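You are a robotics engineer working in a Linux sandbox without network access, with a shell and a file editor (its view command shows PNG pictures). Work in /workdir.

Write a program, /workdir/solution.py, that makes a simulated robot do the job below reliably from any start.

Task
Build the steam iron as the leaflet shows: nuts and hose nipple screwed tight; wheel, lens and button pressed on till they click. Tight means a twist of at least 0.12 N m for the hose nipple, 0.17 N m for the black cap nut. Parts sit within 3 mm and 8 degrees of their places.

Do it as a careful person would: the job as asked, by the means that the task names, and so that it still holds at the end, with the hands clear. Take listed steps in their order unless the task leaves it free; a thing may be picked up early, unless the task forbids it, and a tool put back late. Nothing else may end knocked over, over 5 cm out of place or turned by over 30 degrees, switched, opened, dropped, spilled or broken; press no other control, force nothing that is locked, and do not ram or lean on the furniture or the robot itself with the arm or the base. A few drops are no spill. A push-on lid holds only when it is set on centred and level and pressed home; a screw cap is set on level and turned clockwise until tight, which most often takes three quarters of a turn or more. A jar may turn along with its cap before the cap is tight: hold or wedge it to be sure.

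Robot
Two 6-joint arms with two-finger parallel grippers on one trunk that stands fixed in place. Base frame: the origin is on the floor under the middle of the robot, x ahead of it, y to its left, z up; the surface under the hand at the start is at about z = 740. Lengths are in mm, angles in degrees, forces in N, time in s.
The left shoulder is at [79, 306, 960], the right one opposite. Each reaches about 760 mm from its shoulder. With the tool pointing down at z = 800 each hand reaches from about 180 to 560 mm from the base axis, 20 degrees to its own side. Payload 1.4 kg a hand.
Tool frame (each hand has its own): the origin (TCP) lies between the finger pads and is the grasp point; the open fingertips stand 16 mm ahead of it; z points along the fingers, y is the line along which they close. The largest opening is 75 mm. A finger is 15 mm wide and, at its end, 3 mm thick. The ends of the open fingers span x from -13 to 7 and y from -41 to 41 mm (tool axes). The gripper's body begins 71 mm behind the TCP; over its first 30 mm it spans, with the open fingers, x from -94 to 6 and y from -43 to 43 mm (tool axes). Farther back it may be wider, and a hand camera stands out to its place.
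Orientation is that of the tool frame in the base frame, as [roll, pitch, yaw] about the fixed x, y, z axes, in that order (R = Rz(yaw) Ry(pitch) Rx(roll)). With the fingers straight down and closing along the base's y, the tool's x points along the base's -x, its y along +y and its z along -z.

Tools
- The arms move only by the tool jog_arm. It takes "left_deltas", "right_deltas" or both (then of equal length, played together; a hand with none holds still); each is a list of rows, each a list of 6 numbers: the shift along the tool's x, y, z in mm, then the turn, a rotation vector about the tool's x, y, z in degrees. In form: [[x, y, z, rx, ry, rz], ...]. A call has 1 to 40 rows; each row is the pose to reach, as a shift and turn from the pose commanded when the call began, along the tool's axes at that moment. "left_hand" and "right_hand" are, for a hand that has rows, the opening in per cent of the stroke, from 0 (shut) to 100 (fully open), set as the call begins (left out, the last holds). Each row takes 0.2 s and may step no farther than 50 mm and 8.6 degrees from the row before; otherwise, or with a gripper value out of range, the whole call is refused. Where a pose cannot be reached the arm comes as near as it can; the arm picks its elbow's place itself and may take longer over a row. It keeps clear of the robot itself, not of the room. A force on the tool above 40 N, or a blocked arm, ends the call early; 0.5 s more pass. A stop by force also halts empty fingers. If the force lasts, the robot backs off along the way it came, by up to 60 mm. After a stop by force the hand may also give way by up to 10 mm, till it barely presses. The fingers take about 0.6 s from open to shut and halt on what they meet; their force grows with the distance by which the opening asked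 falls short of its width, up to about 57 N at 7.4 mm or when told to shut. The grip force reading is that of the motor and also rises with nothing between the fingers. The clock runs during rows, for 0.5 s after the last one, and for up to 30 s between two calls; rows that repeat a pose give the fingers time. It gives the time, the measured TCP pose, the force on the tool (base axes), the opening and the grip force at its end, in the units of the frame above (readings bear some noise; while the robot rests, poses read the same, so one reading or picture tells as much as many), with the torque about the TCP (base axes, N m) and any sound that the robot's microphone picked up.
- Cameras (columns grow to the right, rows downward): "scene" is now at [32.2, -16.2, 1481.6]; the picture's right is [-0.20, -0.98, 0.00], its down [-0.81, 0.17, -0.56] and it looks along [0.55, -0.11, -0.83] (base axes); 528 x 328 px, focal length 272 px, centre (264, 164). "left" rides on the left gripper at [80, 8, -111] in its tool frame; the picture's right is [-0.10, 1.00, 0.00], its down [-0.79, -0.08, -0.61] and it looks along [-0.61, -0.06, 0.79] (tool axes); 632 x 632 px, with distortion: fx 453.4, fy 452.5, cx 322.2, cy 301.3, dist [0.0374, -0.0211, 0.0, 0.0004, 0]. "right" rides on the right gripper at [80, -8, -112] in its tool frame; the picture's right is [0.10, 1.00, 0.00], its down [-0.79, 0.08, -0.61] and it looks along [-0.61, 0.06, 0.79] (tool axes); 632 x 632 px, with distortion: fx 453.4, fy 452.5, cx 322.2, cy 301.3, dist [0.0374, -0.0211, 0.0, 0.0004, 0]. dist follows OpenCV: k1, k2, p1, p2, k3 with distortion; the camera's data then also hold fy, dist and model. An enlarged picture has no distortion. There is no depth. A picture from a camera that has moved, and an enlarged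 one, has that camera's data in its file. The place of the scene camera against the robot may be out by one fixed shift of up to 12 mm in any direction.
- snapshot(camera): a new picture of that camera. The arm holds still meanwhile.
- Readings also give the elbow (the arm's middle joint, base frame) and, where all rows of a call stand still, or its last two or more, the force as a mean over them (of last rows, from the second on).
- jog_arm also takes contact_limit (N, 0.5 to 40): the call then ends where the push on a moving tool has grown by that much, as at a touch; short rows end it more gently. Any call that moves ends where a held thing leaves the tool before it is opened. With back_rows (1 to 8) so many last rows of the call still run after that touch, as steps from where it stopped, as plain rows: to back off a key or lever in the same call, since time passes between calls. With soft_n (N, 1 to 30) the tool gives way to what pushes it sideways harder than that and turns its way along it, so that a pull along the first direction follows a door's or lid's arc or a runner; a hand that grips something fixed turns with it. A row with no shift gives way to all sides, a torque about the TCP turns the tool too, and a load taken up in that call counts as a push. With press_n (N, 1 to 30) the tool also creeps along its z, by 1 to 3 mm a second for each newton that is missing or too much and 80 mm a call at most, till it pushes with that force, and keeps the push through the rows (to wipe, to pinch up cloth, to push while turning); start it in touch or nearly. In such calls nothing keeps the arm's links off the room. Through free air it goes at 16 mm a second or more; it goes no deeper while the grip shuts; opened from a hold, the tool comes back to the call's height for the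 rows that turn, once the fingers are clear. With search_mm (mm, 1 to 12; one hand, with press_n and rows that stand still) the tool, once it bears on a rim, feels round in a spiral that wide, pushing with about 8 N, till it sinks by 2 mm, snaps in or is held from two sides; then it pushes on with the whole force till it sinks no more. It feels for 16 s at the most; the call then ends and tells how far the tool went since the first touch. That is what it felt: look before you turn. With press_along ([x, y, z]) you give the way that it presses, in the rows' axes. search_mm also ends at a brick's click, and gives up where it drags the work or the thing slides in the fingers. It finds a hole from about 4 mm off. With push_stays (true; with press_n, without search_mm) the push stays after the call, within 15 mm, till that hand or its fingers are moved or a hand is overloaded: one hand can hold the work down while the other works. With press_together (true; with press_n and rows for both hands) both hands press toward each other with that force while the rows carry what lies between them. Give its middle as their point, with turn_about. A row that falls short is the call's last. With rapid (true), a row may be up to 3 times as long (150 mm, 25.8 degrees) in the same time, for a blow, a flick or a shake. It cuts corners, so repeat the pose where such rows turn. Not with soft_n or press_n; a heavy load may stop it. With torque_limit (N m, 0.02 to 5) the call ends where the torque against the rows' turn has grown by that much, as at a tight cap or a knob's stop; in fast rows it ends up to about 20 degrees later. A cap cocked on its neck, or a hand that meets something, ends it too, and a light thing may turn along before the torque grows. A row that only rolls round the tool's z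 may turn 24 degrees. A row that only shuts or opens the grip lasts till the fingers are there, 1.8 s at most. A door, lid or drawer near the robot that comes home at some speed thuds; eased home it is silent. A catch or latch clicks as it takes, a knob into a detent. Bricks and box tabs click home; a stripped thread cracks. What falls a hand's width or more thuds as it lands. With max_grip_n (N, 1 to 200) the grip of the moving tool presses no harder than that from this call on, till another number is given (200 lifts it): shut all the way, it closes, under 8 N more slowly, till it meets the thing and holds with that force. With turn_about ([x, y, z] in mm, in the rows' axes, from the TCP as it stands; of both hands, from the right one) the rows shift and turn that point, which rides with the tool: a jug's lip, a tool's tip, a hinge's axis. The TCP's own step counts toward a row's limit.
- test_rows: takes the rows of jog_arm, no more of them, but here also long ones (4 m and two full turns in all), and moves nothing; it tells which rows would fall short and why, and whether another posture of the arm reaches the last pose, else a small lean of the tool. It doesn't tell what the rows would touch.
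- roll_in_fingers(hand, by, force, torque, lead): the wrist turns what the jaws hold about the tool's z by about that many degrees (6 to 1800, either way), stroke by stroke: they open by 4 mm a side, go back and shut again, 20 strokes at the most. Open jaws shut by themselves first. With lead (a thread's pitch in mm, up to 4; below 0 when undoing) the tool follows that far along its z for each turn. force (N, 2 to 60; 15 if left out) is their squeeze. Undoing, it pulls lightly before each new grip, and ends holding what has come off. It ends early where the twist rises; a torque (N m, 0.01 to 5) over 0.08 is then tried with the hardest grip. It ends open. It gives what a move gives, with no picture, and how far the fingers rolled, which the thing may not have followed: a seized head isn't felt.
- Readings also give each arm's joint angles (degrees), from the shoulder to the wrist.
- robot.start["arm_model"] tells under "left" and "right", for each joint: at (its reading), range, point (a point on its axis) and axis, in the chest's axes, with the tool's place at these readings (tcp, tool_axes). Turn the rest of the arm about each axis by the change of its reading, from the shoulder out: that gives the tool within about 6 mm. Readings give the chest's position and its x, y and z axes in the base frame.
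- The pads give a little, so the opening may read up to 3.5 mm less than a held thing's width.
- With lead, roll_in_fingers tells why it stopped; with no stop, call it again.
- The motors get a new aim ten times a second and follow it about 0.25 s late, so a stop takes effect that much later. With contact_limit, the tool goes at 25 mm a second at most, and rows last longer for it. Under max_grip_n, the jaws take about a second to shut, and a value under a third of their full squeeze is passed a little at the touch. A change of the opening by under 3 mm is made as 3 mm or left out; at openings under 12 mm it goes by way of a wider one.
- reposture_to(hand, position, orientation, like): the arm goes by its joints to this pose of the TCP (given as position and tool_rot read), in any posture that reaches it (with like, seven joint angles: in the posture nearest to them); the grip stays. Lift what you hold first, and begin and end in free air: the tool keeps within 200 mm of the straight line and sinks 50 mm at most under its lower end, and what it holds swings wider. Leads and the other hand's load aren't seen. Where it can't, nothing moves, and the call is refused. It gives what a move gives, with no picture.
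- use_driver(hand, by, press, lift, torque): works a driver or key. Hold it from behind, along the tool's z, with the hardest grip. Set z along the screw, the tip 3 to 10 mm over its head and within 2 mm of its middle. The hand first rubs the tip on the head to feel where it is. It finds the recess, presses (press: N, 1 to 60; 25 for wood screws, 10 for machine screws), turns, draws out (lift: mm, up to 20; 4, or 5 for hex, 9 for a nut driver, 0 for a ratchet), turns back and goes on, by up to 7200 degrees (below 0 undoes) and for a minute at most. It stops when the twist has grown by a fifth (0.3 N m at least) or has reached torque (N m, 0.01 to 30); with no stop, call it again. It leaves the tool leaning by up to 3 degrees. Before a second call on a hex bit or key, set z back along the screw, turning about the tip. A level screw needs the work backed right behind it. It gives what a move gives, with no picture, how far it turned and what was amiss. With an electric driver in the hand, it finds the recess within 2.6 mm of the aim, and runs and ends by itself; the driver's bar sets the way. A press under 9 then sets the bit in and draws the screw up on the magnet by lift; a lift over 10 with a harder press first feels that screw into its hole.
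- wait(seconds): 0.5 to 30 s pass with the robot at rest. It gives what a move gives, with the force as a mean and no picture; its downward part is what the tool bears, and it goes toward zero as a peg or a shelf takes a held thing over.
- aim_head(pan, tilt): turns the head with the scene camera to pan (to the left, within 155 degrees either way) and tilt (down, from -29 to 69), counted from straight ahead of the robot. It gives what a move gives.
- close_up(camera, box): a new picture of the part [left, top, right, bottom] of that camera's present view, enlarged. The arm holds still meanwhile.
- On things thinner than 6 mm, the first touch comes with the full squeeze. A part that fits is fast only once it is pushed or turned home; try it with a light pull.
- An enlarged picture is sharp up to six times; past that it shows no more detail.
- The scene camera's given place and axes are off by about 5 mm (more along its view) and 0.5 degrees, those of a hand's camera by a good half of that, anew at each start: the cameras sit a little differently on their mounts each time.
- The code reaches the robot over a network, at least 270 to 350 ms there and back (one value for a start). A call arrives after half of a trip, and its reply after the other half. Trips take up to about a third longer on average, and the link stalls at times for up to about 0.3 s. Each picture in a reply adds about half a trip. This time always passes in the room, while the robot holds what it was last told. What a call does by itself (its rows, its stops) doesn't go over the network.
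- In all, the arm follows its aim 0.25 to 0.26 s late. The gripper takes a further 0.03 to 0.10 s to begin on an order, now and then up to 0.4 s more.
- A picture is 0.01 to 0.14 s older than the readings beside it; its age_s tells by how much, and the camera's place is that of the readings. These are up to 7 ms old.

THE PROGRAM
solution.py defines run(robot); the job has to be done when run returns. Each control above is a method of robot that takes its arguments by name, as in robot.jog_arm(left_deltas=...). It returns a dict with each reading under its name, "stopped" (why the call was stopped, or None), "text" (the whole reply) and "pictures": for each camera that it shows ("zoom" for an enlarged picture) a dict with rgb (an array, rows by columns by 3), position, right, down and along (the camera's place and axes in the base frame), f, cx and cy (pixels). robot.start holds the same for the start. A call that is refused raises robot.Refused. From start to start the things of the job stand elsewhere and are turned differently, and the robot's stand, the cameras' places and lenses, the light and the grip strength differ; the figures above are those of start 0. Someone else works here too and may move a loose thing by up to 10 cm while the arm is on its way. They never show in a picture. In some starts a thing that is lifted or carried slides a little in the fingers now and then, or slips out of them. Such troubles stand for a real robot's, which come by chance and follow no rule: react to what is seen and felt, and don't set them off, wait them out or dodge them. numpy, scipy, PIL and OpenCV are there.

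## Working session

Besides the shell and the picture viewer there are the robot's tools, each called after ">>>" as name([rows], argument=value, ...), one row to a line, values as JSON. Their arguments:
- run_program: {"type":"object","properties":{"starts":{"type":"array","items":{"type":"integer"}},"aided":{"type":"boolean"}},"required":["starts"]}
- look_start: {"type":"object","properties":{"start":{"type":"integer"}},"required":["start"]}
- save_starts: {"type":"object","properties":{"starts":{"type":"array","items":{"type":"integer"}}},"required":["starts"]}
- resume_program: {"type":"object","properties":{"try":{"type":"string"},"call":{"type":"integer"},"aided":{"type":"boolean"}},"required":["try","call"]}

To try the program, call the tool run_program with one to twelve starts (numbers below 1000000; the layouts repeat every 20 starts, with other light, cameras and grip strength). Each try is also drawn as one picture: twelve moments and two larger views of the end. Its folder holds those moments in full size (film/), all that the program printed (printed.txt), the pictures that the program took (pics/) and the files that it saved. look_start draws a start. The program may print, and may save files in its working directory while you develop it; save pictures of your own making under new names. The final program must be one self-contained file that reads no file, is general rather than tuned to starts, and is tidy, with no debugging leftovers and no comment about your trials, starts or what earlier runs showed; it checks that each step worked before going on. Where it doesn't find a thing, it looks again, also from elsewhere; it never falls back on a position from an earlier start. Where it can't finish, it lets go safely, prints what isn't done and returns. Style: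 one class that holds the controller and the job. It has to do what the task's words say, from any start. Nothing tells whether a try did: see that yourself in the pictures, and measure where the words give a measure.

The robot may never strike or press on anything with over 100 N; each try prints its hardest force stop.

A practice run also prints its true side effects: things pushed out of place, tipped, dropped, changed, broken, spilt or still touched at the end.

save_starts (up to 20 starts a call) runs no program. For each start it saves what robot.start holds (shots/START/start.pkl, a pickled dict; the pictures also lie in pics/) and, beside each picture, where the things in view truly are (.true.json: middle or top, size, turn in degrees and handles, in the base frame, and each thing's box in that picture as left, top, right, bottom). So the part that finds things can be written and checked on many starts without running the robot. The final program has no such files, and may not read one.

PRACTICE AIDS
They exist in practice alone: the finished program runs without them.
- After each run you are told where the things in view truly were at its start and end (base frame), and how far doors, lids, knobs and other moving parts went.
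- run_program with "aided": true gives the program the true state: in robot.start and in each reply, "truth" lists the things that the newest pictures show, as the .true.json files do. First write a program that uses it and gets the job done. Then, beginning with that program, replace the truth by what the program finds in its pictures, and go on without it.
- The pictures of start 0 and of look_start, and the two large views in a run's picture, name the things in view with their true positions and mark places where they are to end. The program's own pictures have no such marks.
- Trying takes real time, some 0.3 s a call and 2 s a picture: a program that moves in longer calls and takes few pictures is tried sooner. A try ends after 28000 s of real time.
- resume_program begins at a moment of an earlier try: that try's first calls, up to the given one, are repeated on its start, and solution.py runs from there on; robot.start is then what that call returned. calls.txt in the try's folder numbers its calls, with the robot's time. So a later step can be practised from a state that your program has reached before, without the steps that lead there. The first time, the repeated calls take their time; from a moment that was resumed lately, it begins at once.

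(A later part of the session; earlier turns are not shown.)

```bash
cd /workdir && cat src/h_robot.py | tail -n +521
```

```text
    def choose_way(self, name):
        """The cost, hand, hold and spin for taking a part straight to its seat."""
        taking, putting = self.takings(name), self.puttings(self.done, self.where(IRON)[None])
        totals = {hand: taking[hand] + putting[hand][0].min(1)[:, None] for hand in SIDE}
        return min((total.min(), hand, *np.unravel_index(total.argmin(), total.shape)) for hand, total in totals.items())

    def choose_stop(self, name, taking, putting=None):
        """The cost, hand, hold and place for setting a part down on the bare table, on its way to its seat.

        taking and putting give, by hand and hold, what the ways to this stop and from it cost at their other ends.
        """
        kind, shape, now = kind_of(name), self.shapes[name], self.where(name)
        (grips, widths, costs, _), world = holds(kind), self.world([name])
        index = max(self.done, KINDS.index(kind))
        putting = putting or {hand: cost[0].min(1) for hand, cost in self.puttings(index, self.where(IRON)[None]).items()}
        places = [level((x, y, self.floor((x, y, 0))), yaw) for x in range(240, 620, 30) for y in range(-630, 631, 30)
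                  for yaw in np.radians(range(0, 360, 20) if kind in LONG else [0])]
        places = [T for T in places if lies_on(self.bare, apply(T, shape['skin'][::5])) and clearance(shape, T, world, 22) >= 22]
        places = np.reshape(places, (-1, 1, 4, 4)) @ spins(kind)
        tools = places[:, None] @ grips[:, None]
        efforts = {hand: self.effort(hand, tools) + self.effort(hand, lifted(tools, 50)) for hand in SIDE}
        onward = np.min([efforts[hand] + (costs + putting[hand])[:, None] for hand in SIDE], 0)
        best = (np.inf,)
        for hand in SIDE:
            arrival = efforts[hand] + taking[hand][:, None]
            totals = arrival.min((1, 2)) + onward.min((1, 2)) + np.linalg.norm(places[:, 0, :2, 3] - now[:2, 3], axis=1) / 300
            for k in np.argsort(totals):
                if totals[k] < best[0]:
                    (hold, spin), _ = both = [np.unravel_index(cost[k].argmin(), cost[k].shape) for cost in (arrival, onward)]
                    room = sum(crowding(tools[k][way], opening_for(widths[way[0]], 5.5), world, TABLE) for way in both)
                    best = min(best, (totals[k] + room, hand, hold, places[k, spin]), key=lambda way: way[0])
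        return best

    # ------------------------------------------------------------------------- carrying

    def take(self, hand, name, hold, spin):
        """Grips a part that stands on the table or in a tray."""
        kind = kind_of(name)
        grip, width = holds(kind)[0][hold], holds(kind)[1][hold]
        self.frames[name] = (None, self.where(name) @ spins(kind)[spin])
        rise = self.shapes[name]['skin'][:, 2].max() + 22 - grip[2, 3]

        def above():
            T, G = self.where(name) @ grip, self.error_slopes(hand)[:3]
            return self.aloft(hand, T, T[2, 3] + rise + min(3 * np.sqrt(np.trace(G @ self.error_doubt[hand] @ G.T)), 60))

        self.travel(hand, above(), opening_for(width, 5.5))
        for _ in range(3):
            self.find(hand, [name], self.where(name)[:3, 3] if kind == 'washer' else None)
            if span(gap(self.tool(hand), above())) < 16:
                break
            self.move(hand, above())
        goal, floor = self.where(name) @ grip, self.floor(self.where(name)[:3, 3])
        goal = lifted(goal, max(floor - 0.5 - apply(goal, gripper_shape(0)['skin'][:8])[:, 2].min(), 0))
        path = [self.aloft(hand, goal, z) for z in goal[2, 3] + np.linspace(rise, 0, 12)]
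        self.move(hand, path[0], speed=14.0)
        self.settle(hand, path[0], 2.5, PAD)
        self.follow(hand, path, speed=14.0)
        self.settle(hand, goal, 1.4, PAD)
        if self.tool(hand)[2, 3] > goal[2, 3] + 4:
            raise RuntimeError('the fingers did not get down to the %s' % kind)
        self.set_fingers(hand, 0)
        if not max(width - 4, 1.5) < self.width(hand) < width + 2.5:
            raise RuntimeError('the %s was missed' % kind)
        self.hold, self.unladen[hand] = hold, (self.friction[hand].copy(), self.friction_doubt[hand].copy())
        self.friction_doubt[hand][1:5, 1, 1] += np.radians(0.4) ** 2 * (kind in LONG)
        slid = (inverse(self.where(name) @ grip) @ self.tool(hand))[:3, 3] * [1, 0, 1]
        self.add(name, hand, inverse(grip @ pose(slid)), carried_doubt(grip, spread(1.5, 0.3, 1.5, 0.8, 3, 0.8)))

    def set_down(self, hand, name, place):
        """Lowers a held part to a place on the table, and lets go of it."""
        self.move(hand, self.aloft(hand, lifted(place, -2) @ inverse(self.frames[name][1]), 0), speed=6.0, learn=False)
        self.add(name, None, place, spread(6, 6, 0, 0, 0, 5 * (kind_of(name) in LONG)))
        self.open_fingers(hand, opening_for(self.width(hand), 12 if name == IRON else 6))
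        self.rise(hand, place[2, 3] + self.shapes[name]['skin'][:, 2].max() + 40)

    def stop_over(self, hand, name, place):
        """Carries a held part to a place on the table."""
        self.travel(hand, lifted(place, 35) @ inverse(self.frames[name][1]))
        self.look(hand, [name])
        self.settle(hand, lifted(place, 35) @ inverse(self.frames[name][1]), 4.0, PAD)
        self.set_down(hand, name, place)
        self.find(hand, [name])

    def relay(self, name, limit=np.inf, putting=None):
        """Moves a loose part to a better place on the table if that costs less than limit; tells whether it did."""
        taking = self.takings(name)
        way = self.choose_stop(name, {hand: taking[hand].min(1) for hand in SIDE}, putting)
        self.log('stop', *way[:3], way[-1][:2, 3] if len(way) > 1 else '')  #dev
        if way[0] < limit:
            _, hand, hold, place = way
            self.take(hand, name, hold, taking[hand][hold].argmin())
            self.stop_over(hand, name, place)
        return way[0] < limit

    def fetch(self, name):
        """Takes a part up, by way of a stop on the table if that spares the arms much strain."""
        for stops in range(3):
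            cost, hand, hold, spin = self.choose_way(name)
            self.log('way', name, cost, hand, hold, spin)  #dev
            if cost < 9 or stops == 2 or not self.relay(name, cost - 4):
                break
        if not np.isfinite(cost):
            raise RuntimeError('the %s cannot be brought to its seat' % kind_of(name))
        self.take(hand, name, hold, spin)

    def rake(self, hand, name):
        """Draws a part that stands too far off nearer, in the loop of the element."""
        hook, inward = self.part_for(0), bearing(hand, self.where(name)[:3, 3]) + np.pi
        if not np.isfinite(self.takings(hook)[hand][RAKE, 0]):
            costs = np.where(np.arange(len(holds('element')[0])) == RAKE, 0, np.inf)
            if not self.relay(hook, putting={arm: costs if arm == hand else costs + np.inf for arm in SIDE}):
                raise RuntimeError('there is no room to take the element as a rake')
        self.take(hand, hook, RAKE, 0)
        world = self.world([name])

        def loop_at(shift, pitch, height=6.0):
            T = level(self.where(name)[:3, 3] + shift + UP * height, inward) @ pose(R=turn(1, -np.radians(pitch))) @ pose((-LOOP_X, 0, 0))
            lift = next((z for z in range(0, 10, 2) if clearance(self.shapes[hook], lifted(T, z), world, 0) >= 0), 10)
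            return lifted(T, lift) @ inverse(self.frames[hook][1])

        draws = [turn(2, inward + angle)[:, 0] * length for angle in np.radians(range(-30, 31, 10)) for length in range(10, 81, 4)]
        draws = [draw for draw in draws if all(clearance(self.shapes[name], pose(share * draw) @ self.where(name), world, 2) >= 2
                                               for share in np.linspace(0.1, 1, 10))]
        draw = min(draws, key=lambda draw: np.linalg.norm(self.where(name)[:3, 3] + draw - arm_base(hand)), default=None)
        if draw is None:
            raise RuntimeError('there is no room to draw the %s nearer' % kind_of(name))
        short = 4 * turn(2, inward)[:, 0]
        pitch = next((pitch for pitch in (10, 8, 6, 4) if self.aim(hand, loop_at(short, pitch))[2] > np.radians(42)), 2)
        self.log('rake', self.where(name)[:3, 3], draw, pitch, [(p, round(np.degrees(self.aim(hand, loop_at(short, p))[2])), round(apply(loop_at(short, p) @ self.frames[hook][1], (-68, 0, 4))[2] - TABLE)) for p in (2, 4, 6, 8, 10)], round(apply(loop_at(draw + LOOP_SLACK * unit(draw), 12) @ self.frames[hook][1], (-68, 0, 4))[2] - TABLE))  #dev
        self.travel(hand, loop_at(short, pitch, 75))
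        for height in (75, 58):
            self.settle(hand, loop_at(short, pitch, height), 2.5, apply(self.frames[hook][1], (LOOP_X, 0, 0)))
            self.find(hand, [name, hook], self.where(name)[:3, 3] + UP * 30, 1.8)
        for height in (58, 27):
            self.move(hand, loop_at(short, pitch, height), speed=8.0)
            self.settle(hand, loop_at(short, pitch, height), 2.0, apply(self.frames[hook][1], (LOOP_X, 0, 0)))
        self.move(hand, loop_at(short, pitch), speed=5.0, learn=False)
        self.move(hand, loop_at(draw + LOOP_SLACK * unit(draw), 12), speed=5.0, learn=False)
        self.move(hand, loop_at(draw, 12), speed=5.0, learn=False)
        self.move(hand, loop_at(draw, 12, 65), speed=8.0)
        self.add(name, None, pose(draw) @ self.where(name), spread(6, 6, 0, 0, 0, 0))
        self.find(hand, [name], self.where(name)[:3, 3] + UP * 30, 1.8)
        self.put_aside()

    def gather(self):
        """Brings the thermostat within easy reach, while the element is still at hand as a rake."""
        name = self.part_for(KINDS.index('thermostat'))
        for _ in range(4):
            place = self.where(name)[:3, 3]
            hand = min(SIDE, key=lambda hand: np.linalg.norm(place - arm_base(hand)))
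            if np.linalg.norm((place - arm_base(hand))[:2]) < 675:
                return
            self.travel(hand, self.aloft(hand, tool_pose(place, bearing(hand, place), np.radians(35)), TABLE + 110), 30)
            self.find(hand, [name])
            if not self.relay(name):
                self.rake(hand, name)

    def shift_iron(self):
        """Takes the iron by a stud to where it is built best, in as many goes as the arms need."""
        goal, (grips, _, _, firm) = self.choose_station(), holds(IRON)
        for _ in range(5):
            now = self.where(IRON)
            if span(gap(now, goal)) < 18:
                return
            taking, world, ways = self.takings(IRON), self.world(self.assembly()), [(np.inf,)]
            swing = wrap(yaw_of(goal) - yaw_of(now))
            for share, turning in itertools.product((1, 0.75, 0.5, 0.3), (swing, swing - np.copysign(2 * np.pi, swing))):
                path = np.array([level(now[:3, 3] + s * (goal - now)[:3, 3], yaw_of(now) + s * turning)
                                 for s in np.linspace(0, share, 25)])
                if clearance(SHAPES[IRON], path[-1], world, 8) < 8:
                    continue
                for lift, hand in itertools.product((3, 30, 75), SIDE):
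                    if min(clearance(SHAPES[IRON], lifted(T, max(lift - 15, 0)), world, 8) for T in path[2:]) >= 8:
                        costs = taking[hand][:, 0] + self.effort(hand, lifted(path, lift)[:, None] @ grips).max(0)
                        costs[(firm & (self.done < 7)) != (lift > 3)] = np.inf
                        ways.append((costs.min() + 14 * (1 - share) + abs(turning) + lift / 25, hand, costs.argmin(), lift, path))
            way = min(ways, key=lambda way: way[0])
            self.log('shift', *way[:4])  #dev
            if not np.isfinite(way[0]):
                return
            _, hand, hold, lift, path = way
            self.take(hand, IRON, hold, 0)
            tools = lifted(path @ grips[hold], lift)
            self.move(hand, tools[0], speed=14.0)
            self.settle(hand, tools[0], 4.0, PAD)
            self.follow(hand, tools, speed=25.0 if lift > 3 else 10.0)
            self.set_down(hand, IRON, path[-1])
            if not self.look(hand, [IRON]):
                self.survey()

    # ------------------------------------------------------------------------- putting together

    def seat(self):
        """This step's seat on the iron, shifted with the part that guides it."""
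        kind, seat, entry, _ = STEPS[self.done]
        for name in self.assembly():
            if kind_of(name) == GUIDES.get(kind):
                T = self.frames[name][1]
                return np.r_[apply(T, (*seat[:2], entry - T[2, 3]))[:2], seat[2]]
        return np.array(seat, float)

    def offsets(self, name):
        """Where the middle of a part's foot, or its two holes, stand from this step's seat."""
        ends = spots((-STUD_X, STUD_X) if kind_of(name) in LONG else (0,), (0,), 0)
        parent, T = self.frames[name]
        if parent in SIDE:
            T = inverse(self.where(IRON)) @ self.tool(parent) @ T
        return apply(T, ends) - ends - self.seat()

    def height(self, name):
        return self.offsets(name)[:, 2].max()

    def mount(self, hand, name):
        """Brings a held part over its seat, lines it up by sight and puts it on."""
        kind, seat, entry, ending = STEPS[self.done]
        costs = self.puttings(self.done, self.where(IRON)[None])[hand][0, self.hold]
        spin, long, way_in = costs.argmin(), kind in LONG, entry - seat[2]
        if not np.isfinite(costs[spin]):
            self.put_aside()
            raise RuntimeError('the seat of the %s is out of reach' % kind)

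        def at(height, shift=(0, 0)):
            return self.where(IRON) @ pose(self.seat() + (*shift, height)) @ spins(kind)[spin] @ inverse(self.frames[name][1])

        def mouth():
            return apply(self.frames[name][1], (0, 0, STUD_TOP - entry if kind == 'cover' else 0))

        def sighting():
            spot = apply(self.tool(hand), mouth()) - UP * 45 * (kind == 'cover')
            return hand, [IRON, name], spot, 1.8 if long else 3.0

        def gone_in():
            self.relax(hand)
            self.look(*sighting())
            self.log('entered', kind, way_in - self.height(name), self.offsets(name).round(1).tolist(), self.snapped)  #dev
            deep = way_in - self.height(name) > (4.5 if ending == 'slide' else 2.5)
            return self.snapped or deep and np.linalg.norm(self.offsets(name)[:, :2], axis=1).max() < 3 + 1.5 * long

        top, aside = CLEAR - seat[2], ASIDE.get(kind, 0)
        self.travel(hand, min(at(top, (0, aside)), at(top, (0, -aside)), key=lambda T: self.effort(hand, T)))
        if not self.look(hand, [IRON, name]):
            self.find(hand, [IRON, name], (apply(self.where(IRON), seat) + self.where(name)[:3, 3]) / 2, 1.8)
        if aside:
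            self.move(hand, lifted(self.tool(hand), max(top - self.offsets(name)[:, 2].min(), 0)))
        self.move(hand, at(top), speed=25.0)
        if top > way_in + 30:
            self.settle(hand, at(top), 2.5, mouth(), long)
        depth, self.snapped = max(way_in - 12, -2), False
        for attempt, shift in enumerate(TRIALS):
            if attempt:
                self.move(hand, lifted(self.tool(hand), way_in + 4 - self.offsets(name)[:, 2].min()), speed=6.0)
            if attempt > 1 or kind == 'cover':
                self.call_witness(hand)
            self.move(hand, swung(hand, at(way_in, shift), 6), speed=14.0)
            for tolerance in (1.2, 0.55, 0.55, 0.7, 0.9)[attempt > 0:]:
                self.settle(hand, swung(hand, at(way_in, shift), 6), tolerance, mouth(), long, True)
                self.find(*sighting())
                miss = np.linalg.norm(self.miss(hand, swung(hand, at(way_in, shift), 6), mouth(), long, True)[0])
                self.log('hover', kind, miss, self.offsets(name).round(1).tolist())  #dev
                if miss < min(tolerance + 0.25, 0.8):
                    break
            start = self.tool(hand)
            arc = [swung(hand, start, rise) for rise in np.linspace(0, at(way_in - 2)[2, 3] - start[2, 3], 4)]
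            self.follow(hand, arc + line(arc[-1], at(depth)), speed=3.0, learn=False)
            if ending == 'snap' and not self.snapped and np.linalg.norm(self.offsets(name)[0, :2]) < 2:
                self.push(hand, 24)
            if gone_in():
                break
            if (attempt % 3 == 2 or ending == 'push') and not long and lean_of(start) > np.radians(150):
                self.move(hand, at(depth), speed=3.0, learn=False)
                self.push(hand, 8, search_mm=4)
                self.move(hand, at(depth), speed=3.0, learn=False)
                if gone_in():
                    break
        else:
            raise RuntimeError('the %s did not go on' % kind)
        if ending == 'slide':
            drop = seatings(self.done)[2][self.hold, spin]
            for _ in range(3):
                with contextlib.suppress(RuntimeError):
                    self.move(hand, at(drop - 1), speed=5.0, learn=False, contact_limit=22)
                if self.height(name) < drop + 6:
                    break
                self.relax(hand)
                self.look(*sighting())
        elif ending != 'lay':
            self.push(hand, {'snap': 10 if self.snapped else 24, 'push': 16, 'screw': 4}[ending])
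        self.log('seated', kind, self.height(name), self.snapped)  #dev
        self.let_go_at = self.height(name)
        place = pose(self.seat() + UP * (ending == 'screw') * self.height(name)) @ spins(kind)[spin]
        self.forget(name)
        self.add(name, IRON, place, spread(0.5, 0.5, 1.2, 0.2, 0.2, 0.6 * long))
        self.open_fingers(hand, opening_for(self.width(hand) + 1, 3.5))

    def sweep(self, hand, name, point, width):
        """The longest clockwise run of yaws at which an upright tool fits about a point of a part on the iron."""
        centre, world = apply(self.where(name), point), self.world([name])
        yaws = bearing(hand, centre) + np.radians(np.arange(120, -121, -7.5))
        tools = np.array([tool_pose(centre, yaw) for yaw in yaws])
        return yaws[longest_run([effort < 2.5 and effort + crowding(T, width, world, TABLE) < 3.5
                                 for T, effort in zip(tools, self.effort(hand, tools))])]

    def come_to(self, name, point, width):
        """Brings the fingers of the hand that can turn most about a point of a part there; gives it and its yaws."""
        sweeps = {hand: self.sweep(hand, name, point, width) for hand in SIDE}
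        hand = max(SIDE, key=lambda hand: len(sweeps[hand]) * (1 if hand in self.parked else 1.4))
        if not len(sweeps[hand]):
            raise RuntimeError('the %s cannot be reached on the iron' % kind_of(name))

        def goal(height):
            T = tool_pose(apply(self.where(name), point), np.median(sweeps[hand]))
            return self.aloft(hand, T, T[2, 3] + height)

        if np.linalg.norm(gap(self.tool(hand), goal(0))[:3]) > 6 or lean_of(self.tool(hand)) < np.radians(175):
            self.travel(hand, goal(TABLE + CLEAR + 25 - goal(0)[2, 3]), width)
            for height in (25, 0):
                self.find(hand, [IRON])
                self.move(hand, goal(height), speed=14.0)
                self.settle(hand, goal(height), 1.2, PAD)
        return hand, sweeps[hand]

    def tighten(self, name):
        """Turns a part clockwise till it resists with more than the twist that is asked, also in a new grip."""
        kind = kind_of(name)
        point, width = holds(kind)[0][0][:3, 3], holds(kind)[1][0]
        hand, yaws = self.come_to(name, point, opening_for(width, 4))
        if len(yaws) < 5:
            raise RuntimeError('there is no room to turn the %s' % kind)

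        def tools():
            return np.array([tool_pose(apply(self.where(name), point), yaw) for yaw in yaws])

        squeeze, resisted = 5.5, False
        for _ in range(450 // len(yaws)):
            here = np.argmin([span(gap(self.tool(hand), T)) for T in tools()])
            back = paced(hand, self.aim(hand, [self.tool(hand), *tools()[here::-1]]), 46.0, 3.0)
            self.drive(hand, [self.angles[hand]] * 4 + back, opening_for(width, 4))
            self.doubts[IRON] = self.doubts[IRON] + spread(1, 1, 0, 0, 0, 1)
            self.doubts[name] = self.doubts[name] + spread(0, 0, 0.6, 0, 0, 0)
            self.find(hand, [IRON, name])
            self.settle(hand, tools()[0], 1.2, PAD)
            self.set_fingers(hand, width - squeeze)
            goals, twists = self.aim(hand, lifted(tools(), -2)), []
            for stage in np.split(goals, range(4, len(goals) - 2, 6)):
                reply = self.drive(hand, list(stage), learn=False)
                if reply['stopped'] or self.width(hand) < width - 3:
                    raise RuntimeError('the fingers lost the %s' % kind)
                twists.append(reply[hand + '_ft_torque'][2] - WRIST_DRAG)
                if twists[-1] > TIGHT[kind]:
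                    break
            self.log('stroke', kind, 7.5 * len(yaws), 'h', self.height(name), np.array(twists) + WRIST_DRAG, 'lag', np.degrees(stage[-1] - self.angles[hand])[5], 'w', self.width(hand), reply[hand + '_gripper_force'])  #dev
            if resisted and twists[0] > TIGHT[kind]:
                self.open_fingers(hand, opening_for(width, 4))
                return hand
            resisted = twists[-1] > TIGHT[kind]
            if np.median(twists) > 0.03:
                squeeze = 9.0
        raise RuntimeError('the %s did not get tight' % kind)

    def tamp(self, name):
        """Presses on a part with the tips of the shut fingers."""
        point = (24 * (kind_of(name) in LONG), 0, self.shapes[name]['skin'][:, 2].max() + 20)
        hand, _ = self.come_to(name, point, 0)
        self.push(hand, 30 if STEPS[self.done][3] == 'snap' else 15)
        return hand

    def inspect(self, hand, name):
        """Draws back and looks at a part on its seat, from other places too if need be."""
        self.rise(hand, TABLE + CLEAR + 20)
        centre, (_, seated), doubt = self.where(name)[:3, 3], self.frames[name], self.doubts[name] + spread(0, 0, 1, 0, 0, 0)
        stuck = lifted(seated, self.let_go_at - self.height(name))
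        seen_from = []
        for _ in range(3):
            for T in (seated, stuck)[:1 + (self.let_go_at > 6)]:
                self.add(name, IRON, T, doubt)
                if self.look(hand, [IRON, name], self.where(name)[:3, 3], 1.8 if kind_of(name) in LONG else 3.0):
                    self.log('check', name, self.height(name), self.frames[name][1][:2, 3] - STEPS[self.done][1][:2], self.snapped)  #dev
                    return
            self.add(name, IRON, seated, doubt)
            tools = [T for T in self.viewpoints(hand, centre, TABLE + CLEAR + 45 - centre[2], (0, 13, 24))
                     if all(span(gap(T, other)) > 300 for other in seen_from)]
            if not tools or len(seen_from) == 2:
                break
            seen_from.append(tools[0])
            self.travel(hand, tools[0], 60)
        if self.look(hand, [IRON], centre):
            self.forget(name)
        raise RuntimeError('the %s is not seen on its seat' % kind_of(name))

    def do_step(self):
        """Does what is still to be done for the present step, and checks it."""
        kind, seat, _, ending = STEPS[self.done]
        if not any(map(self.carried, SIDE)) and len(self.assembly()) == self.done + 1:
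            if self.done == 0 or not np.isfinite(list(self.puttings(self.done, self.where(IRON)[None]).values())).any():
                self.shift_iron()
            if self.done == 0:
                self.gather()
        name = self.part_for(self.done)
        if self.frames[name][0] is None:
            self.fetch(name)
        hand = self.frames[name][0]
        if hand in SIDE:
            self.mount(hand, name)
        elif ending != 'screw':
            hand = self.tamp(name)
        if ending == 'screw':
            hand = self.tighten(name)
        for tamped in range(3):
            hand = self.tamp(name) if tamped else hand
            self.inspect(hand, name)
            if self.height(name) < 3.5 and (self.snapped or ending != 'snap' or tamped == 2):
                T = self.frames[name][1]
                place = level(seat + np.r_[(T[:2, 3] - seat[:2]).clip(-1.5, 1.5), 0], yaw_of(T))
                return self.add(name, IRON, place, spread(0.7, 0.7, 0.3, 0.1, 0.1, 0.5 * (kind in LONG)))
        raise RuntimeError('the %s is not home' % kind)

    # ------------------------------------------------------------------------- the job

    def free_hands(self):
        """Opens the hands that hold no loose part, and sets the iron down if it is held."""
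        for hand in SIDE:
            for name in self.carried(hand):
                self.frames[hand] = (None, self.tool(hand))
                if name == IRON:
                    self.set_down(hand, IRON, level([*self.where(IRON)[:2, 3], TABLE], yaw_of(self.where(IRON))))
                elif self.width(hand) < 2:
                    self.forget(name)
            if hand not in self.parked and not self.carried(hand):
                self.open_fingers(hand, opening_for(self.width(hand), 4))

    def put_aside(self):
        """Sets what is held down on the table."""
        for hand in SIDE:
            for name in self.carried(hand):
                taking = {other: np.full(len(holds(kind_of(name))[0]), np.inf) for other in SIDE}
                taking[hand][self.hold] = 0
                way = self.choose_stop(name, taking)
                if np.isfinite(way[0]):
                    self.stop_over(hand, name, way[-1])

    def build(self):
        """Goes through the steps; after a setback it takes stock anew and tries again."""
        setbacks = 0
        self.prepare()
        while self.done < len(STEPS) and setbacks < 7:
            try:
                if setbacks or IRON not in self.shapes:
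                    self.free_hands()
                    if setbacks in (3, 5):
                        self.doubt_readings()
                    self.survey()
                    if setbacks and (setbacks % 2 == 0 or self.done == 0):
                        self.put_aside()
                self.begin()  #dev
                self.do_step()
                self.done, setbacks = self.done + 1, 0
            except (RuntimeError, self.robot.Refused) as trouble:
                print('Setback:', trouble)
                self.log('SETBACK', self.done, trouble)  #dev
                setbacks += 1
        for action in (self.free_hands, self.put_aside, *(functools.partial(self.park, hand) for hand in sorted(set(SIDE) - self.parked))):
            with contextlib.suppress(RuntimeError, self.robot.Refused):
                action()
        left = KINDS[self.done:]
        print('Not done: ' + ', '.join(left) if left else 'The iron is built.')

    def prepare(self):
        for hand in SIDE:
            self.find_mount(hand)


def run(robot):
    IronBuilder(robot).build()
```

```bash
cd /workdir && sed -n 288,303p src/h_robot.py; cat src/a_geom.py src/b_shapes.py src/d_gripper.py src/e_parts.py
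```

```text
        view, size = self.views[camera], self.views[camera]['size']
        corner = (project(view, self.where(view['frame']), point)[0] - size / zoom / 2).clip(0, size - size / zoom)
        reply = self.call('close_up', camera=camera, box=np.r_[corner, corner + size / zoom].round(1).tolist())
        return make_view(reply['pictures']['zoom'], view['frame'])

    def in_view(self, view, name):
        uv, local = project(view, self.where(view['frame']), apply(self.where(name), self.shapes[name]['skin']))
        inside = (uv > 0).all(1) & (uv < view['size']).all(1) & (local[:, 2] > 40) & (local[:, 2] < 1000)
        return inside.mean() > 0.1

    def error_slopes(self, hand):
        """How the tool moves, along its own axes, with each part of the readings' error."""
        back = self.tool(hand)[:3, :3].T
        return block_diag(back, back) @ slopes(lambda error: self.tool(hand, error), self.error[hand])

    def leeway(self, name):
"""Builds the steam iron with two soft arms, guided by shape models that are fitted to camera pictures."""
import contextlib
import functools
import itertools
import re

import cv2
import numpy as np
from scipy.linalg import block_diag
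from scipy.spatial import ConvexHull
from scipy.spatial.distance import cdist
from scipy.spatial.transform import Rotation

# ----------------------------------------------------------------------------- poses and arms (mm, radians)

SIDE = {'left': 1.0, 'right': -1.0}
UPPER_ARM, FOREARM, FOREARM_BEND, WRIST = 264.0, 252.24, np.radians(13.76), 74.0
HAND = np.array([43.7, 0.0, 166.2])
JOINT_LOW = np.radians([-135, -75, 28, -84, -78, -114])
JOINT_HIGH = np.radians([135, 112, 165, 84, 78, 114])
UP = np.array([0.0, 0.0, 1.0])


def turn(axis, angle):
    """Rotation matrix about the x, y or z axis (0, 1, 2)."""
    i, j = (axis + 1) % 3, (axis + 2) % 3
    R = np.eye(3)
    R[i, i] = R[j, j] = np.cos(angle)
    R[j, i] = np.sin(angle)
    R[i, j] = -R[j, i]
    return R


def pose(p=(0, 0, 0), R=None):
    T = np.eye(4)
    T[:3, 3] = p
    if R is not None:
        T[:3, :3] = R
    return T


def level(p, yaw):
    return pose(p, turn(2, yaw))


def inverse(T):
    return pose(-T[:3, :3].T @ T[:3, 3], T[:3, :3].T)


def apply(T, points):
    return np.asarray(points, float) @ T[:3, :3].T + T[:3, 3]


def twist_pose(twist):
    return pose(twist[:3], Rotation.from_rotvec(twist[3:]).as_matrix())


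def pose_twist(T):
    return np.r_[T[:3, 3], Rotation.from_matrix(T[:3, :3]).as_rotvec()]


def yaw_of(T):
    return np.arctan2(T[1, 0], T[0, 0])


def lean_of(T):
    return np.arccos(np.clip(T[2, 2], -1, 1))


def wrap(angle):
    return (angle + np.pi) % (2 * np.pi) - np.pi


def unit(v):
    return v / np.maximum(np.linalg.norm(v, axis=-1, keepdims=True), 1e-12)


def tool_pose(p, yaw, tilt=0.0):
    """Fingers down with the camera looking along yaw; tilt swings the fingertips that way."""
    return pose(p, turn(2, yaw) @ turn(1, np.pi - tilt))


def arm_base(hand):
    return np.array([60.0, 300.0 * SIDE[hand], 960.1])


def bearing(hand, p):
    d = np.asarray(p)[:2] - arm_base(hand)[:2]
    return np.arctan2(d[1], d[0])


def forward(hand, q):
    links = np.array([UPPER_ARM, FOREARM, WRIST])
    pitch = np.array([q[1], q[1] + q[2] - FOREARM_BEND, q[1] + q[2] + q[3]])
    swing = turn(2, q[0])
    R = swing @ turn(1, pitch[2]) @ turn(0, q[4]) @ turn(2, q[5])
    return pose(arm_base(hand) + swing @ [20 + links @ np.sin(pitch), 0, links @ np.cos(pitch)] + R @ HAND, R)


def joints(hand, T):
    """Joint angles for tool poses; the arm is taken as stretched where a pose lies too far."""
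    R = T[..., :3, :3]
    x, y, z = np.moveaxis(T[..., :3, 3] - R @ HAND - arm_base(hand), -1, 0)
    swing = np.arctan2(y, x)
    c, s = np.cos(swing)[..., None], np.sin(swing)[..., None]
    ahead, aside = c * R[..., 0, :] + s * R[..., 1, :], c * R[..., 1, :] - s * R[..., 0, :]
    pitch = np.arctan2(ahead[..., 2], R[..., 2, 2]) % (2 * np.pi)
    r, z = np.hypot(x, y) - 20 - WRIST * np.sin(pitch), z - WRIST * np.cos(pitch)
    bend = np.arccos(np.clip((r * r + z * z - UPPER_ARM ** 2 - FOREARM ** 2) / (2 * UPPER_ARM * FOREARM), -1, 1))
    shoulder = np.arctan2(r, z) - np.arctan2(FOREARM * np.sin(bend), UPPER_ARM + FOREARM * np.cos(bend))
    elbow = bend + FOREARM_BEND
    return np.stack([swing, shoulder, elbow, pitch - shoulder - elbow,
                     -np.arcsin(np.clip(aside[..., 2], -1, 1)), np.arctan2(aside[..., 0], aside[..., 1])], -1)


def strain(q):
    """Grows from 0 as joints come near their limits, and is infinite beyond them."""
    room = np.minimum(q - JOINT_LOW, JOINT_HIGH - q) / np.radians([10, 10, 22, 10, 10, 14])
    return np.where(room < 0, np.inf, 3 * np.clip(1 - room, 0, 1) ** 2).sum(-1)


def lifted(T, height):
    return pose((0, 0, height)) @ T


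def swung(hand, T, height):
    """T raised by the shoulder joint alone."""
    shoulder = level(arm_base(hand), joints(hand, T)[0]) @ pose((20, 0, 0))
    local = inverse(shoulder) @ T
    return shoulder @ pose(R=turn(1, -height / local[0, 3])) @ local


def gap(A, B):
    """The shift and the turn from pose A to pose B, along the base's axes."""
    return np.r_[B[:3, 3] - A[:3, 3], Rotation.from_matrix(B[:3, :3] @ A[:3, :3].T).as_rotvec()]


def nudged(T, change):
    return pose(T[:3, 3] + change[:3], Rotation.from_rotvec(change[3:]).as_matrix() @ T[:3, :3])


def span(change):
    """The length of a shift or, if that takes longer, of a turn."""
    return max(np.linalg.norm(change[:3]), 330 * np.linalg.norm(change[3:]))


def line(A, B):
    change = gap(A, B)
    return [nudged(A, share * change) for share in np.linspace(0, 1, int(span(change) / 8) + 2)]


def slopes(function, x):
    """How the pose that function gives shifts and turns with each of its arguments."""
    T = function(x)
    return np.array([gap(T, function(x + step)) for step in 1e-4 * np.eye(len(x))]).T / 1e-4


def paced(hand, path, speed, last):
    """Picks a joint goal for each row from a dense path: speed mm apart at most, slowing to last at the end."""
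    tools = [forward(hand, q) for q in path]
    lengths = np.cumsum([0] + [span(gap(A, B)) + 1e-6 for A, B in zip(tools, tools[1:])])
    marks, step = [lengths[-1]], last
    while marks[-1] > 1.2 * step:
        marks.append(marks[-1] - step)
        step = min(1.7 * step, speed, 6 + 0.45 * marks[-1])
    return list(np.array([np.interp(marks[::-1], lengths, angles) for angles in np.transpose(path)]).T)


# ----------------------------------------------------------------------------- shapes

def line_samples(a, b):
    count = max(int(np.linalg.norm(b - a) / 0.7 + 0.37), 1)
    return a + np.outer((np.arange(count) + 0.5) / count, b - a), np.tile(unit(b - a), (count, 1))


def make_shape(points=(), directions=(), cones=(), hulls=()):
    """Edge samples, cone pieces (for contours), convex solids (for hiding and clearance) and points on their edges."""
    solids, skin = [], [np.zeros((0, 3))]
    for corners in hulls:
        hull = ConvexHull(corners)
        planes = np.unique(hull.equations.round(5), axis=0)
        centre = (np.min(corners, 0) + np.max(corners, 0)) / 2
        solids.append((planes[:, :3], planes[:, 3], centre, np.linalg.norm(corners - centre, axis=1).max()))
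        for face, others, plane in zip(hull.simplices, hull.neighbors, hull.equations):
            for k in np.flatnonzero(hull.equations[others, :3] @ plane[:3] < 0.999):
                a, b = corners[np.delete(face, k)]
                skin.append(np.linspace(a, b, int(np.linalg.norm(b - a) / 4) + 2))
    skin = np.vstack(skin)
    return {'points': np.reshape(points, (-1, 3)), 'directions': np.reshape(directions, (-1, 3)), 'cones': list(cones),
            'solids': solids, 'skin': skin[np.unique(np.round(skin / 3), axis=0, return_index=True)[1]], 'margin': 0.6}


def join(*shapes, margin=0.6):
    joined = {key: np.vstack([s[key] for s in shapes]) for key in ('points', 'directions', 'skin')}
    return dict(joined, margin=margin, **{key: [x for s in shapes for x in s[key]] for key in ('cones', 'solids')})


def wire(corners, closed=False):
    corners = np.asarray(corners, float)
    ends = np.roll(corners, -1, 0) if closed else corners[1:]
    lines = [line_samples(a, b) for a, b in zip(corners, ends)]
    return make_shape(*(np.vstack([line[k] for line in lines]) for k in (0, 1)))


def circle(r, z, count, x=0.0, y=0.0):
    angle = np.arange(count) * 2 * np.pi / count
    return np.c_[x + r * np.cos(angle), y + r * np.sin(angle), np.full(count, z)]


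def ring(r, z, x=0.0, y=0.0):
    count = 24 + 12 * int(r / 1.9 + 0.37)
    return make_shape(circle(r, z, count, x, y), np.cross(UP, circle(1, 0, count)))


def lathe(profile, x=0.0, y=0.0, creases=None):
    """A turned piece from its (radius, height) profile; creases picks the corners that show as rings."""
    rings = [ring(*profile[k], x, y) for k in (range(len(profile)) if creases is None else creases)]
    walls = [(a, b) for a, b in zip(profile, profile[1:]) if b[1] - a[1] > 0.3]
    return join(*rings, make_shape(cones=[(pose((x, y, 0)), a, b) for a, b in walls],
                                   hulls=[np.vstack([circle(*a, 20, x, y), circle(*b, 20, x, y)]) for a, b in walls]))


def rod(a, b, r):
    a, b = np.asarray(a, float), np.asarray(b, float)
    axis, length = unit(b - a), np.linalg.norm(b - a)
    T = pose(a, np.c_[UP, np.cross(axis, UP), axis])
    return make_shape(cones=[(T, (r, 0), (r, length))],
                      hulls=[apply(T, np.vstack([circle(r, 0, 12), circle(r, length, 12)]))])


def raised(outline, z):
    return np.c_[outline, np.full(len(outline), z)]


def mirrored(half):
    """A closed outline from its half with y >= 0."""
    return np.array(list(half) + [(x, -y) for x, y in half[::-1] if y > 0], float)


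def slab(outline, z0, z1, foot=True, uprights=()):
    top, bottom = raised(outline, z1), raised(outline, z0)
    return join(wire(top, True), *([wire(bottom, True)] if foot else []),
                *(wire([bottom[k], top[k]]) for k in uprights), make_shape(hulls=[np.vstack([top, bottom])]))


def block(x0, x1, half, z0, z1, foot=True):
    return slab(mirrored([(x0, half), (x1, half)]), z0, z1, foot, range(4))


def bar(x0, x1, half, height, radius):
    """A box with rounded edges, of which only the contours show."""
    low, high = np.array([x0, -half, 0]) + radius, np.array([x1, half, height]) - radius
    corners = np.array([(x, y, z) for z in (low[2], high[2])
                        for x, y in ((low[0], low[1]), (high[0], low[1]), (high[0], high[1]), (low[0], high[1]))])
    rods = [rod(corners[k], corners[k // 4 * 4 + (k + 1) % 4], radius) for k in range(8)]
    uprights = [lathe([(radius, low[2]), (radius, high[2])], x, y, ()) for x, y, _ in corners[:4]]
    ball = radius * unit(np.array([(x, y, z) for x in (-1, 0, 1) for y in (-1, 0, 1) for z in (-1, 0, 1)], float))
    return make_shape(cones=join(*rods, *uprights)['cones'], hulls=[(corners[:, None] + ball).reshape(-1, 3)])


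# ----------------------------------------------------------------------------- the gripper (tool frame)

def finger_outline(width):
    """The contours of both fingers as their own camera sees them."""
    fingers = []
    for s in (1, -1):
        outer = [(6.5, s * (width / 2 + y), z) for y, z in ((22.2, -48), (14.7, -30), (7.2, -12), (5.1, 0), (2.5, 14.5))]
        inner = [(x, s * width / 2, z) for x, z in ((6.5, 14.5), (-4.5, 15.5), (-14, 6), (-22, -5), (-30, -18), (-39, -32))]
        fingers.append(wire(outer + inner))
    return join(*fingers)


def cuboid(xs, ys, zs):
    return np.array([(x, y, z) for x in xs for y in ys for z in zs], float)


@functools.lru_cache(None)
def gripper_shape(width):
    """The solids of fingers, carriage, body, wrist and camera."""
    sections = ((15.5, -5, 2.5), (0, -18, 5.2), (-12, -26, 7.3), (-50, -56, 23), (-66, -94, 23))
    hulls = [np.vstack([cuboid((x, 6.5), (s * width / 2, s * (width / 2 + y)), (z,)) for z, x, y in pair])
             for s in (1, -1) for pair in zip(sections, sections[1:])]
    hulls += [cuboid((-94, 6.5), (-width / 2 - 10, width / 2 + 10), (-63, -75)), cuboid((-94, 6.5), (-44, 44), (-71, -101)),
              np.vstack([circle(35, z, 10, -HAND[0]) for z in (-101, -270)]),
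              cuboid((-15, 85), (-15, 15), (-114, -140)), cuboid((67, 108), (-23, 23), (-100, -142))]
    return dict(make_shape(hulls=hulls), skin=np.vstack(hulls), margin=1.0)


# ----------------------------------------------------------------------------- the parts
# Each part stands on z = 0. The long ones have their origin between the studs and x towards the heel.

TABLE, TRAY_FLOOR, TRAY_RIM = 740.0, 744.0, 756.0
STUD_X, STUD_TOP = 47.5, 141.6
SOLE_TOP, PAD_TOP, PLATE_TOP, STRIP_TOP, POST_TOP, HANDLE_TOP = 14.0, 23.0, 31.0, 59.8, 104.8, 126.8
FUSE_X, LENS_X, BUTTON_X, STUB = -25.9, -70.4, -74.3, (66.6, 34.8)


def hull_outline(nose, corner, heel, half_widths):
    return mirrored([(nose, 0)] + list(zip((-100, -80, -60, -40, -20, 0, 20, 45, 70, corner, heel), half_widths)))


def stud_holes(r, z):
    return join(ring(r, z, -STUD_X), ring(r, z, STUD_X))


def soleplate_shape():
    outline = hull_outline(-115.7, 87.6, 91.4, (12.8, 26.5, 37.3, 45.5, 50.9, 54.0, 54.9, 54.5, 53.5, 52.0, 48.1))
    pad = mirrored([(-40.5 - 21.3 * np.cos(a), 21.3 * np.sin(a)) for a in np.linspace(0, np.pi / 2, 5)] + [(57.9, 21.3)])
    stud = [(2.9, PAD_TOP), (2.9, 120.0), (2.9, STUD_TOP - 0.9), (2.0, STUD_TOP)]
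    return join(slab(outline, 2.0, SOLE_TOP), slab(pad, SOLE_TOP, PAD_TOP, False),
                *(lathe(stud, x, creases=(0, 1, 3)) for x in (-STUD_X, STUD_X)))


def element_shape():
    bend = [(-40.5 - 27.75 * np.sin(a), 27.75 * np.cos(a), 3.9) for a in np.linspace(0, np.pi, 9)]
    tube = [(60, 27.75, 3.9), *bend, (60, -27.75, 3.9)]
    return join(*(rod(a, b, 4.0) for a, b in zip(tube, tube[1:])), block(60, 75.8, 33, 0, 18.7),
                *(lathe([(2.9, 18.7), (2.9, 21.1)], 68, y) for y in (-22, 22)))


def cover_shape():
    outline = hull_outline(-111.0, 84.9, 88.7, (9.3, 23.0, 33.6, 42.5, 48.0, 51.1, 52.1, 51.6, 50.7, 49.4, 45.6))
    label = raised([(7.5, -42.9), (67.4, -42.9), (67.4, -27.1), (7.5, -27.1)], 35.5)
    return join(slab(outline, 0, 35.5, False), block(-79.2, 77.3, 18.85, 35.5, 45.3), wire(label, True),
                stud_holes(3.8, 45.3), ring(5.85, 45.3), lathe([(4, 45.3), (4, 50.2), (2.9, 51.4)], LENS_X),
                lathe([(7.7, 35.5), (7.7, 45.8), (3.85, 45.8), (3.85, 53.5), (3, 54.6)], *STUB, creases=(0, 1, 2, 4)))


SHAPES = {
    'soleplate': soleplate_shape(),
    'element': element_shape(),
    'plate': join(block(-57.35, 57.35, 25.85, 0.3, 7.8), stud_holes(3.5, 7.8), ring(6.5, 7.8, FUSE_X), ring(12.95, 7.8)),
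    'cover': cover_shape(),
    'handle': join(bar(-85.4, 67.3, 13.9, 22, 4.6), stud_holes(3.5, 22), lathe([(4, 22), (4, 27), (3.1, 28)], BUTTON_X)),
    'fuse': lathe([(5.9, 0.6), (5.9, 4), (5.7, 4), (5.7, 16.8), (5.9, 16.8), (5.9, 19.7), (5, 20.9)], creases=(0, 1, 4, 5, 6)),
    'thermostat': lathe([(12.45, 0), (12.45, 5.5), (12.45, 18.6), (11.6, 19.4), (4.5, 19.4), (4.5, 36.8), (3, 36.8),
                         (3, 44), (2, 45)], creases=(0, 1, 2, 4, 5, 8)),
    'spacer': join(lathe([(8, 0), (8, 15.5)]), ring(3.5, 14.8)),
    'wheel': join(lathe([(15.5, 0), (15.5, 12.3), (14.7, 13.7)]), ring(9.85, 14)),
    'lens': lathe([(7, 0), (7, 10.8), (5, 12.9)]),
    'nipple': join(lathe([(10.1, 0), (10.1, 12), (5.15, 12), (5.15, 21), (6.2, 22), (6.2, 26.9), (4.6, 28.6)],
                         creases=(0, 1, 2, 4, 5, 6)), ring(2.1, 28.6)),
    'post': join(lathe([(8.45, 0), (8.45, 45)]), ring(3.5, 44.5)),
    'washer': join(lathe([(9.3, 0), (9.3, 2.6)]), ring(3.5, 2.6)),
    'nut': lathe([(11.2, 0), (11.2, 15.6), (8.5, 18.2)]),
    'button': lathe([(7.7, 0), (7.7, 11), (5.75, 13)]),
}
```

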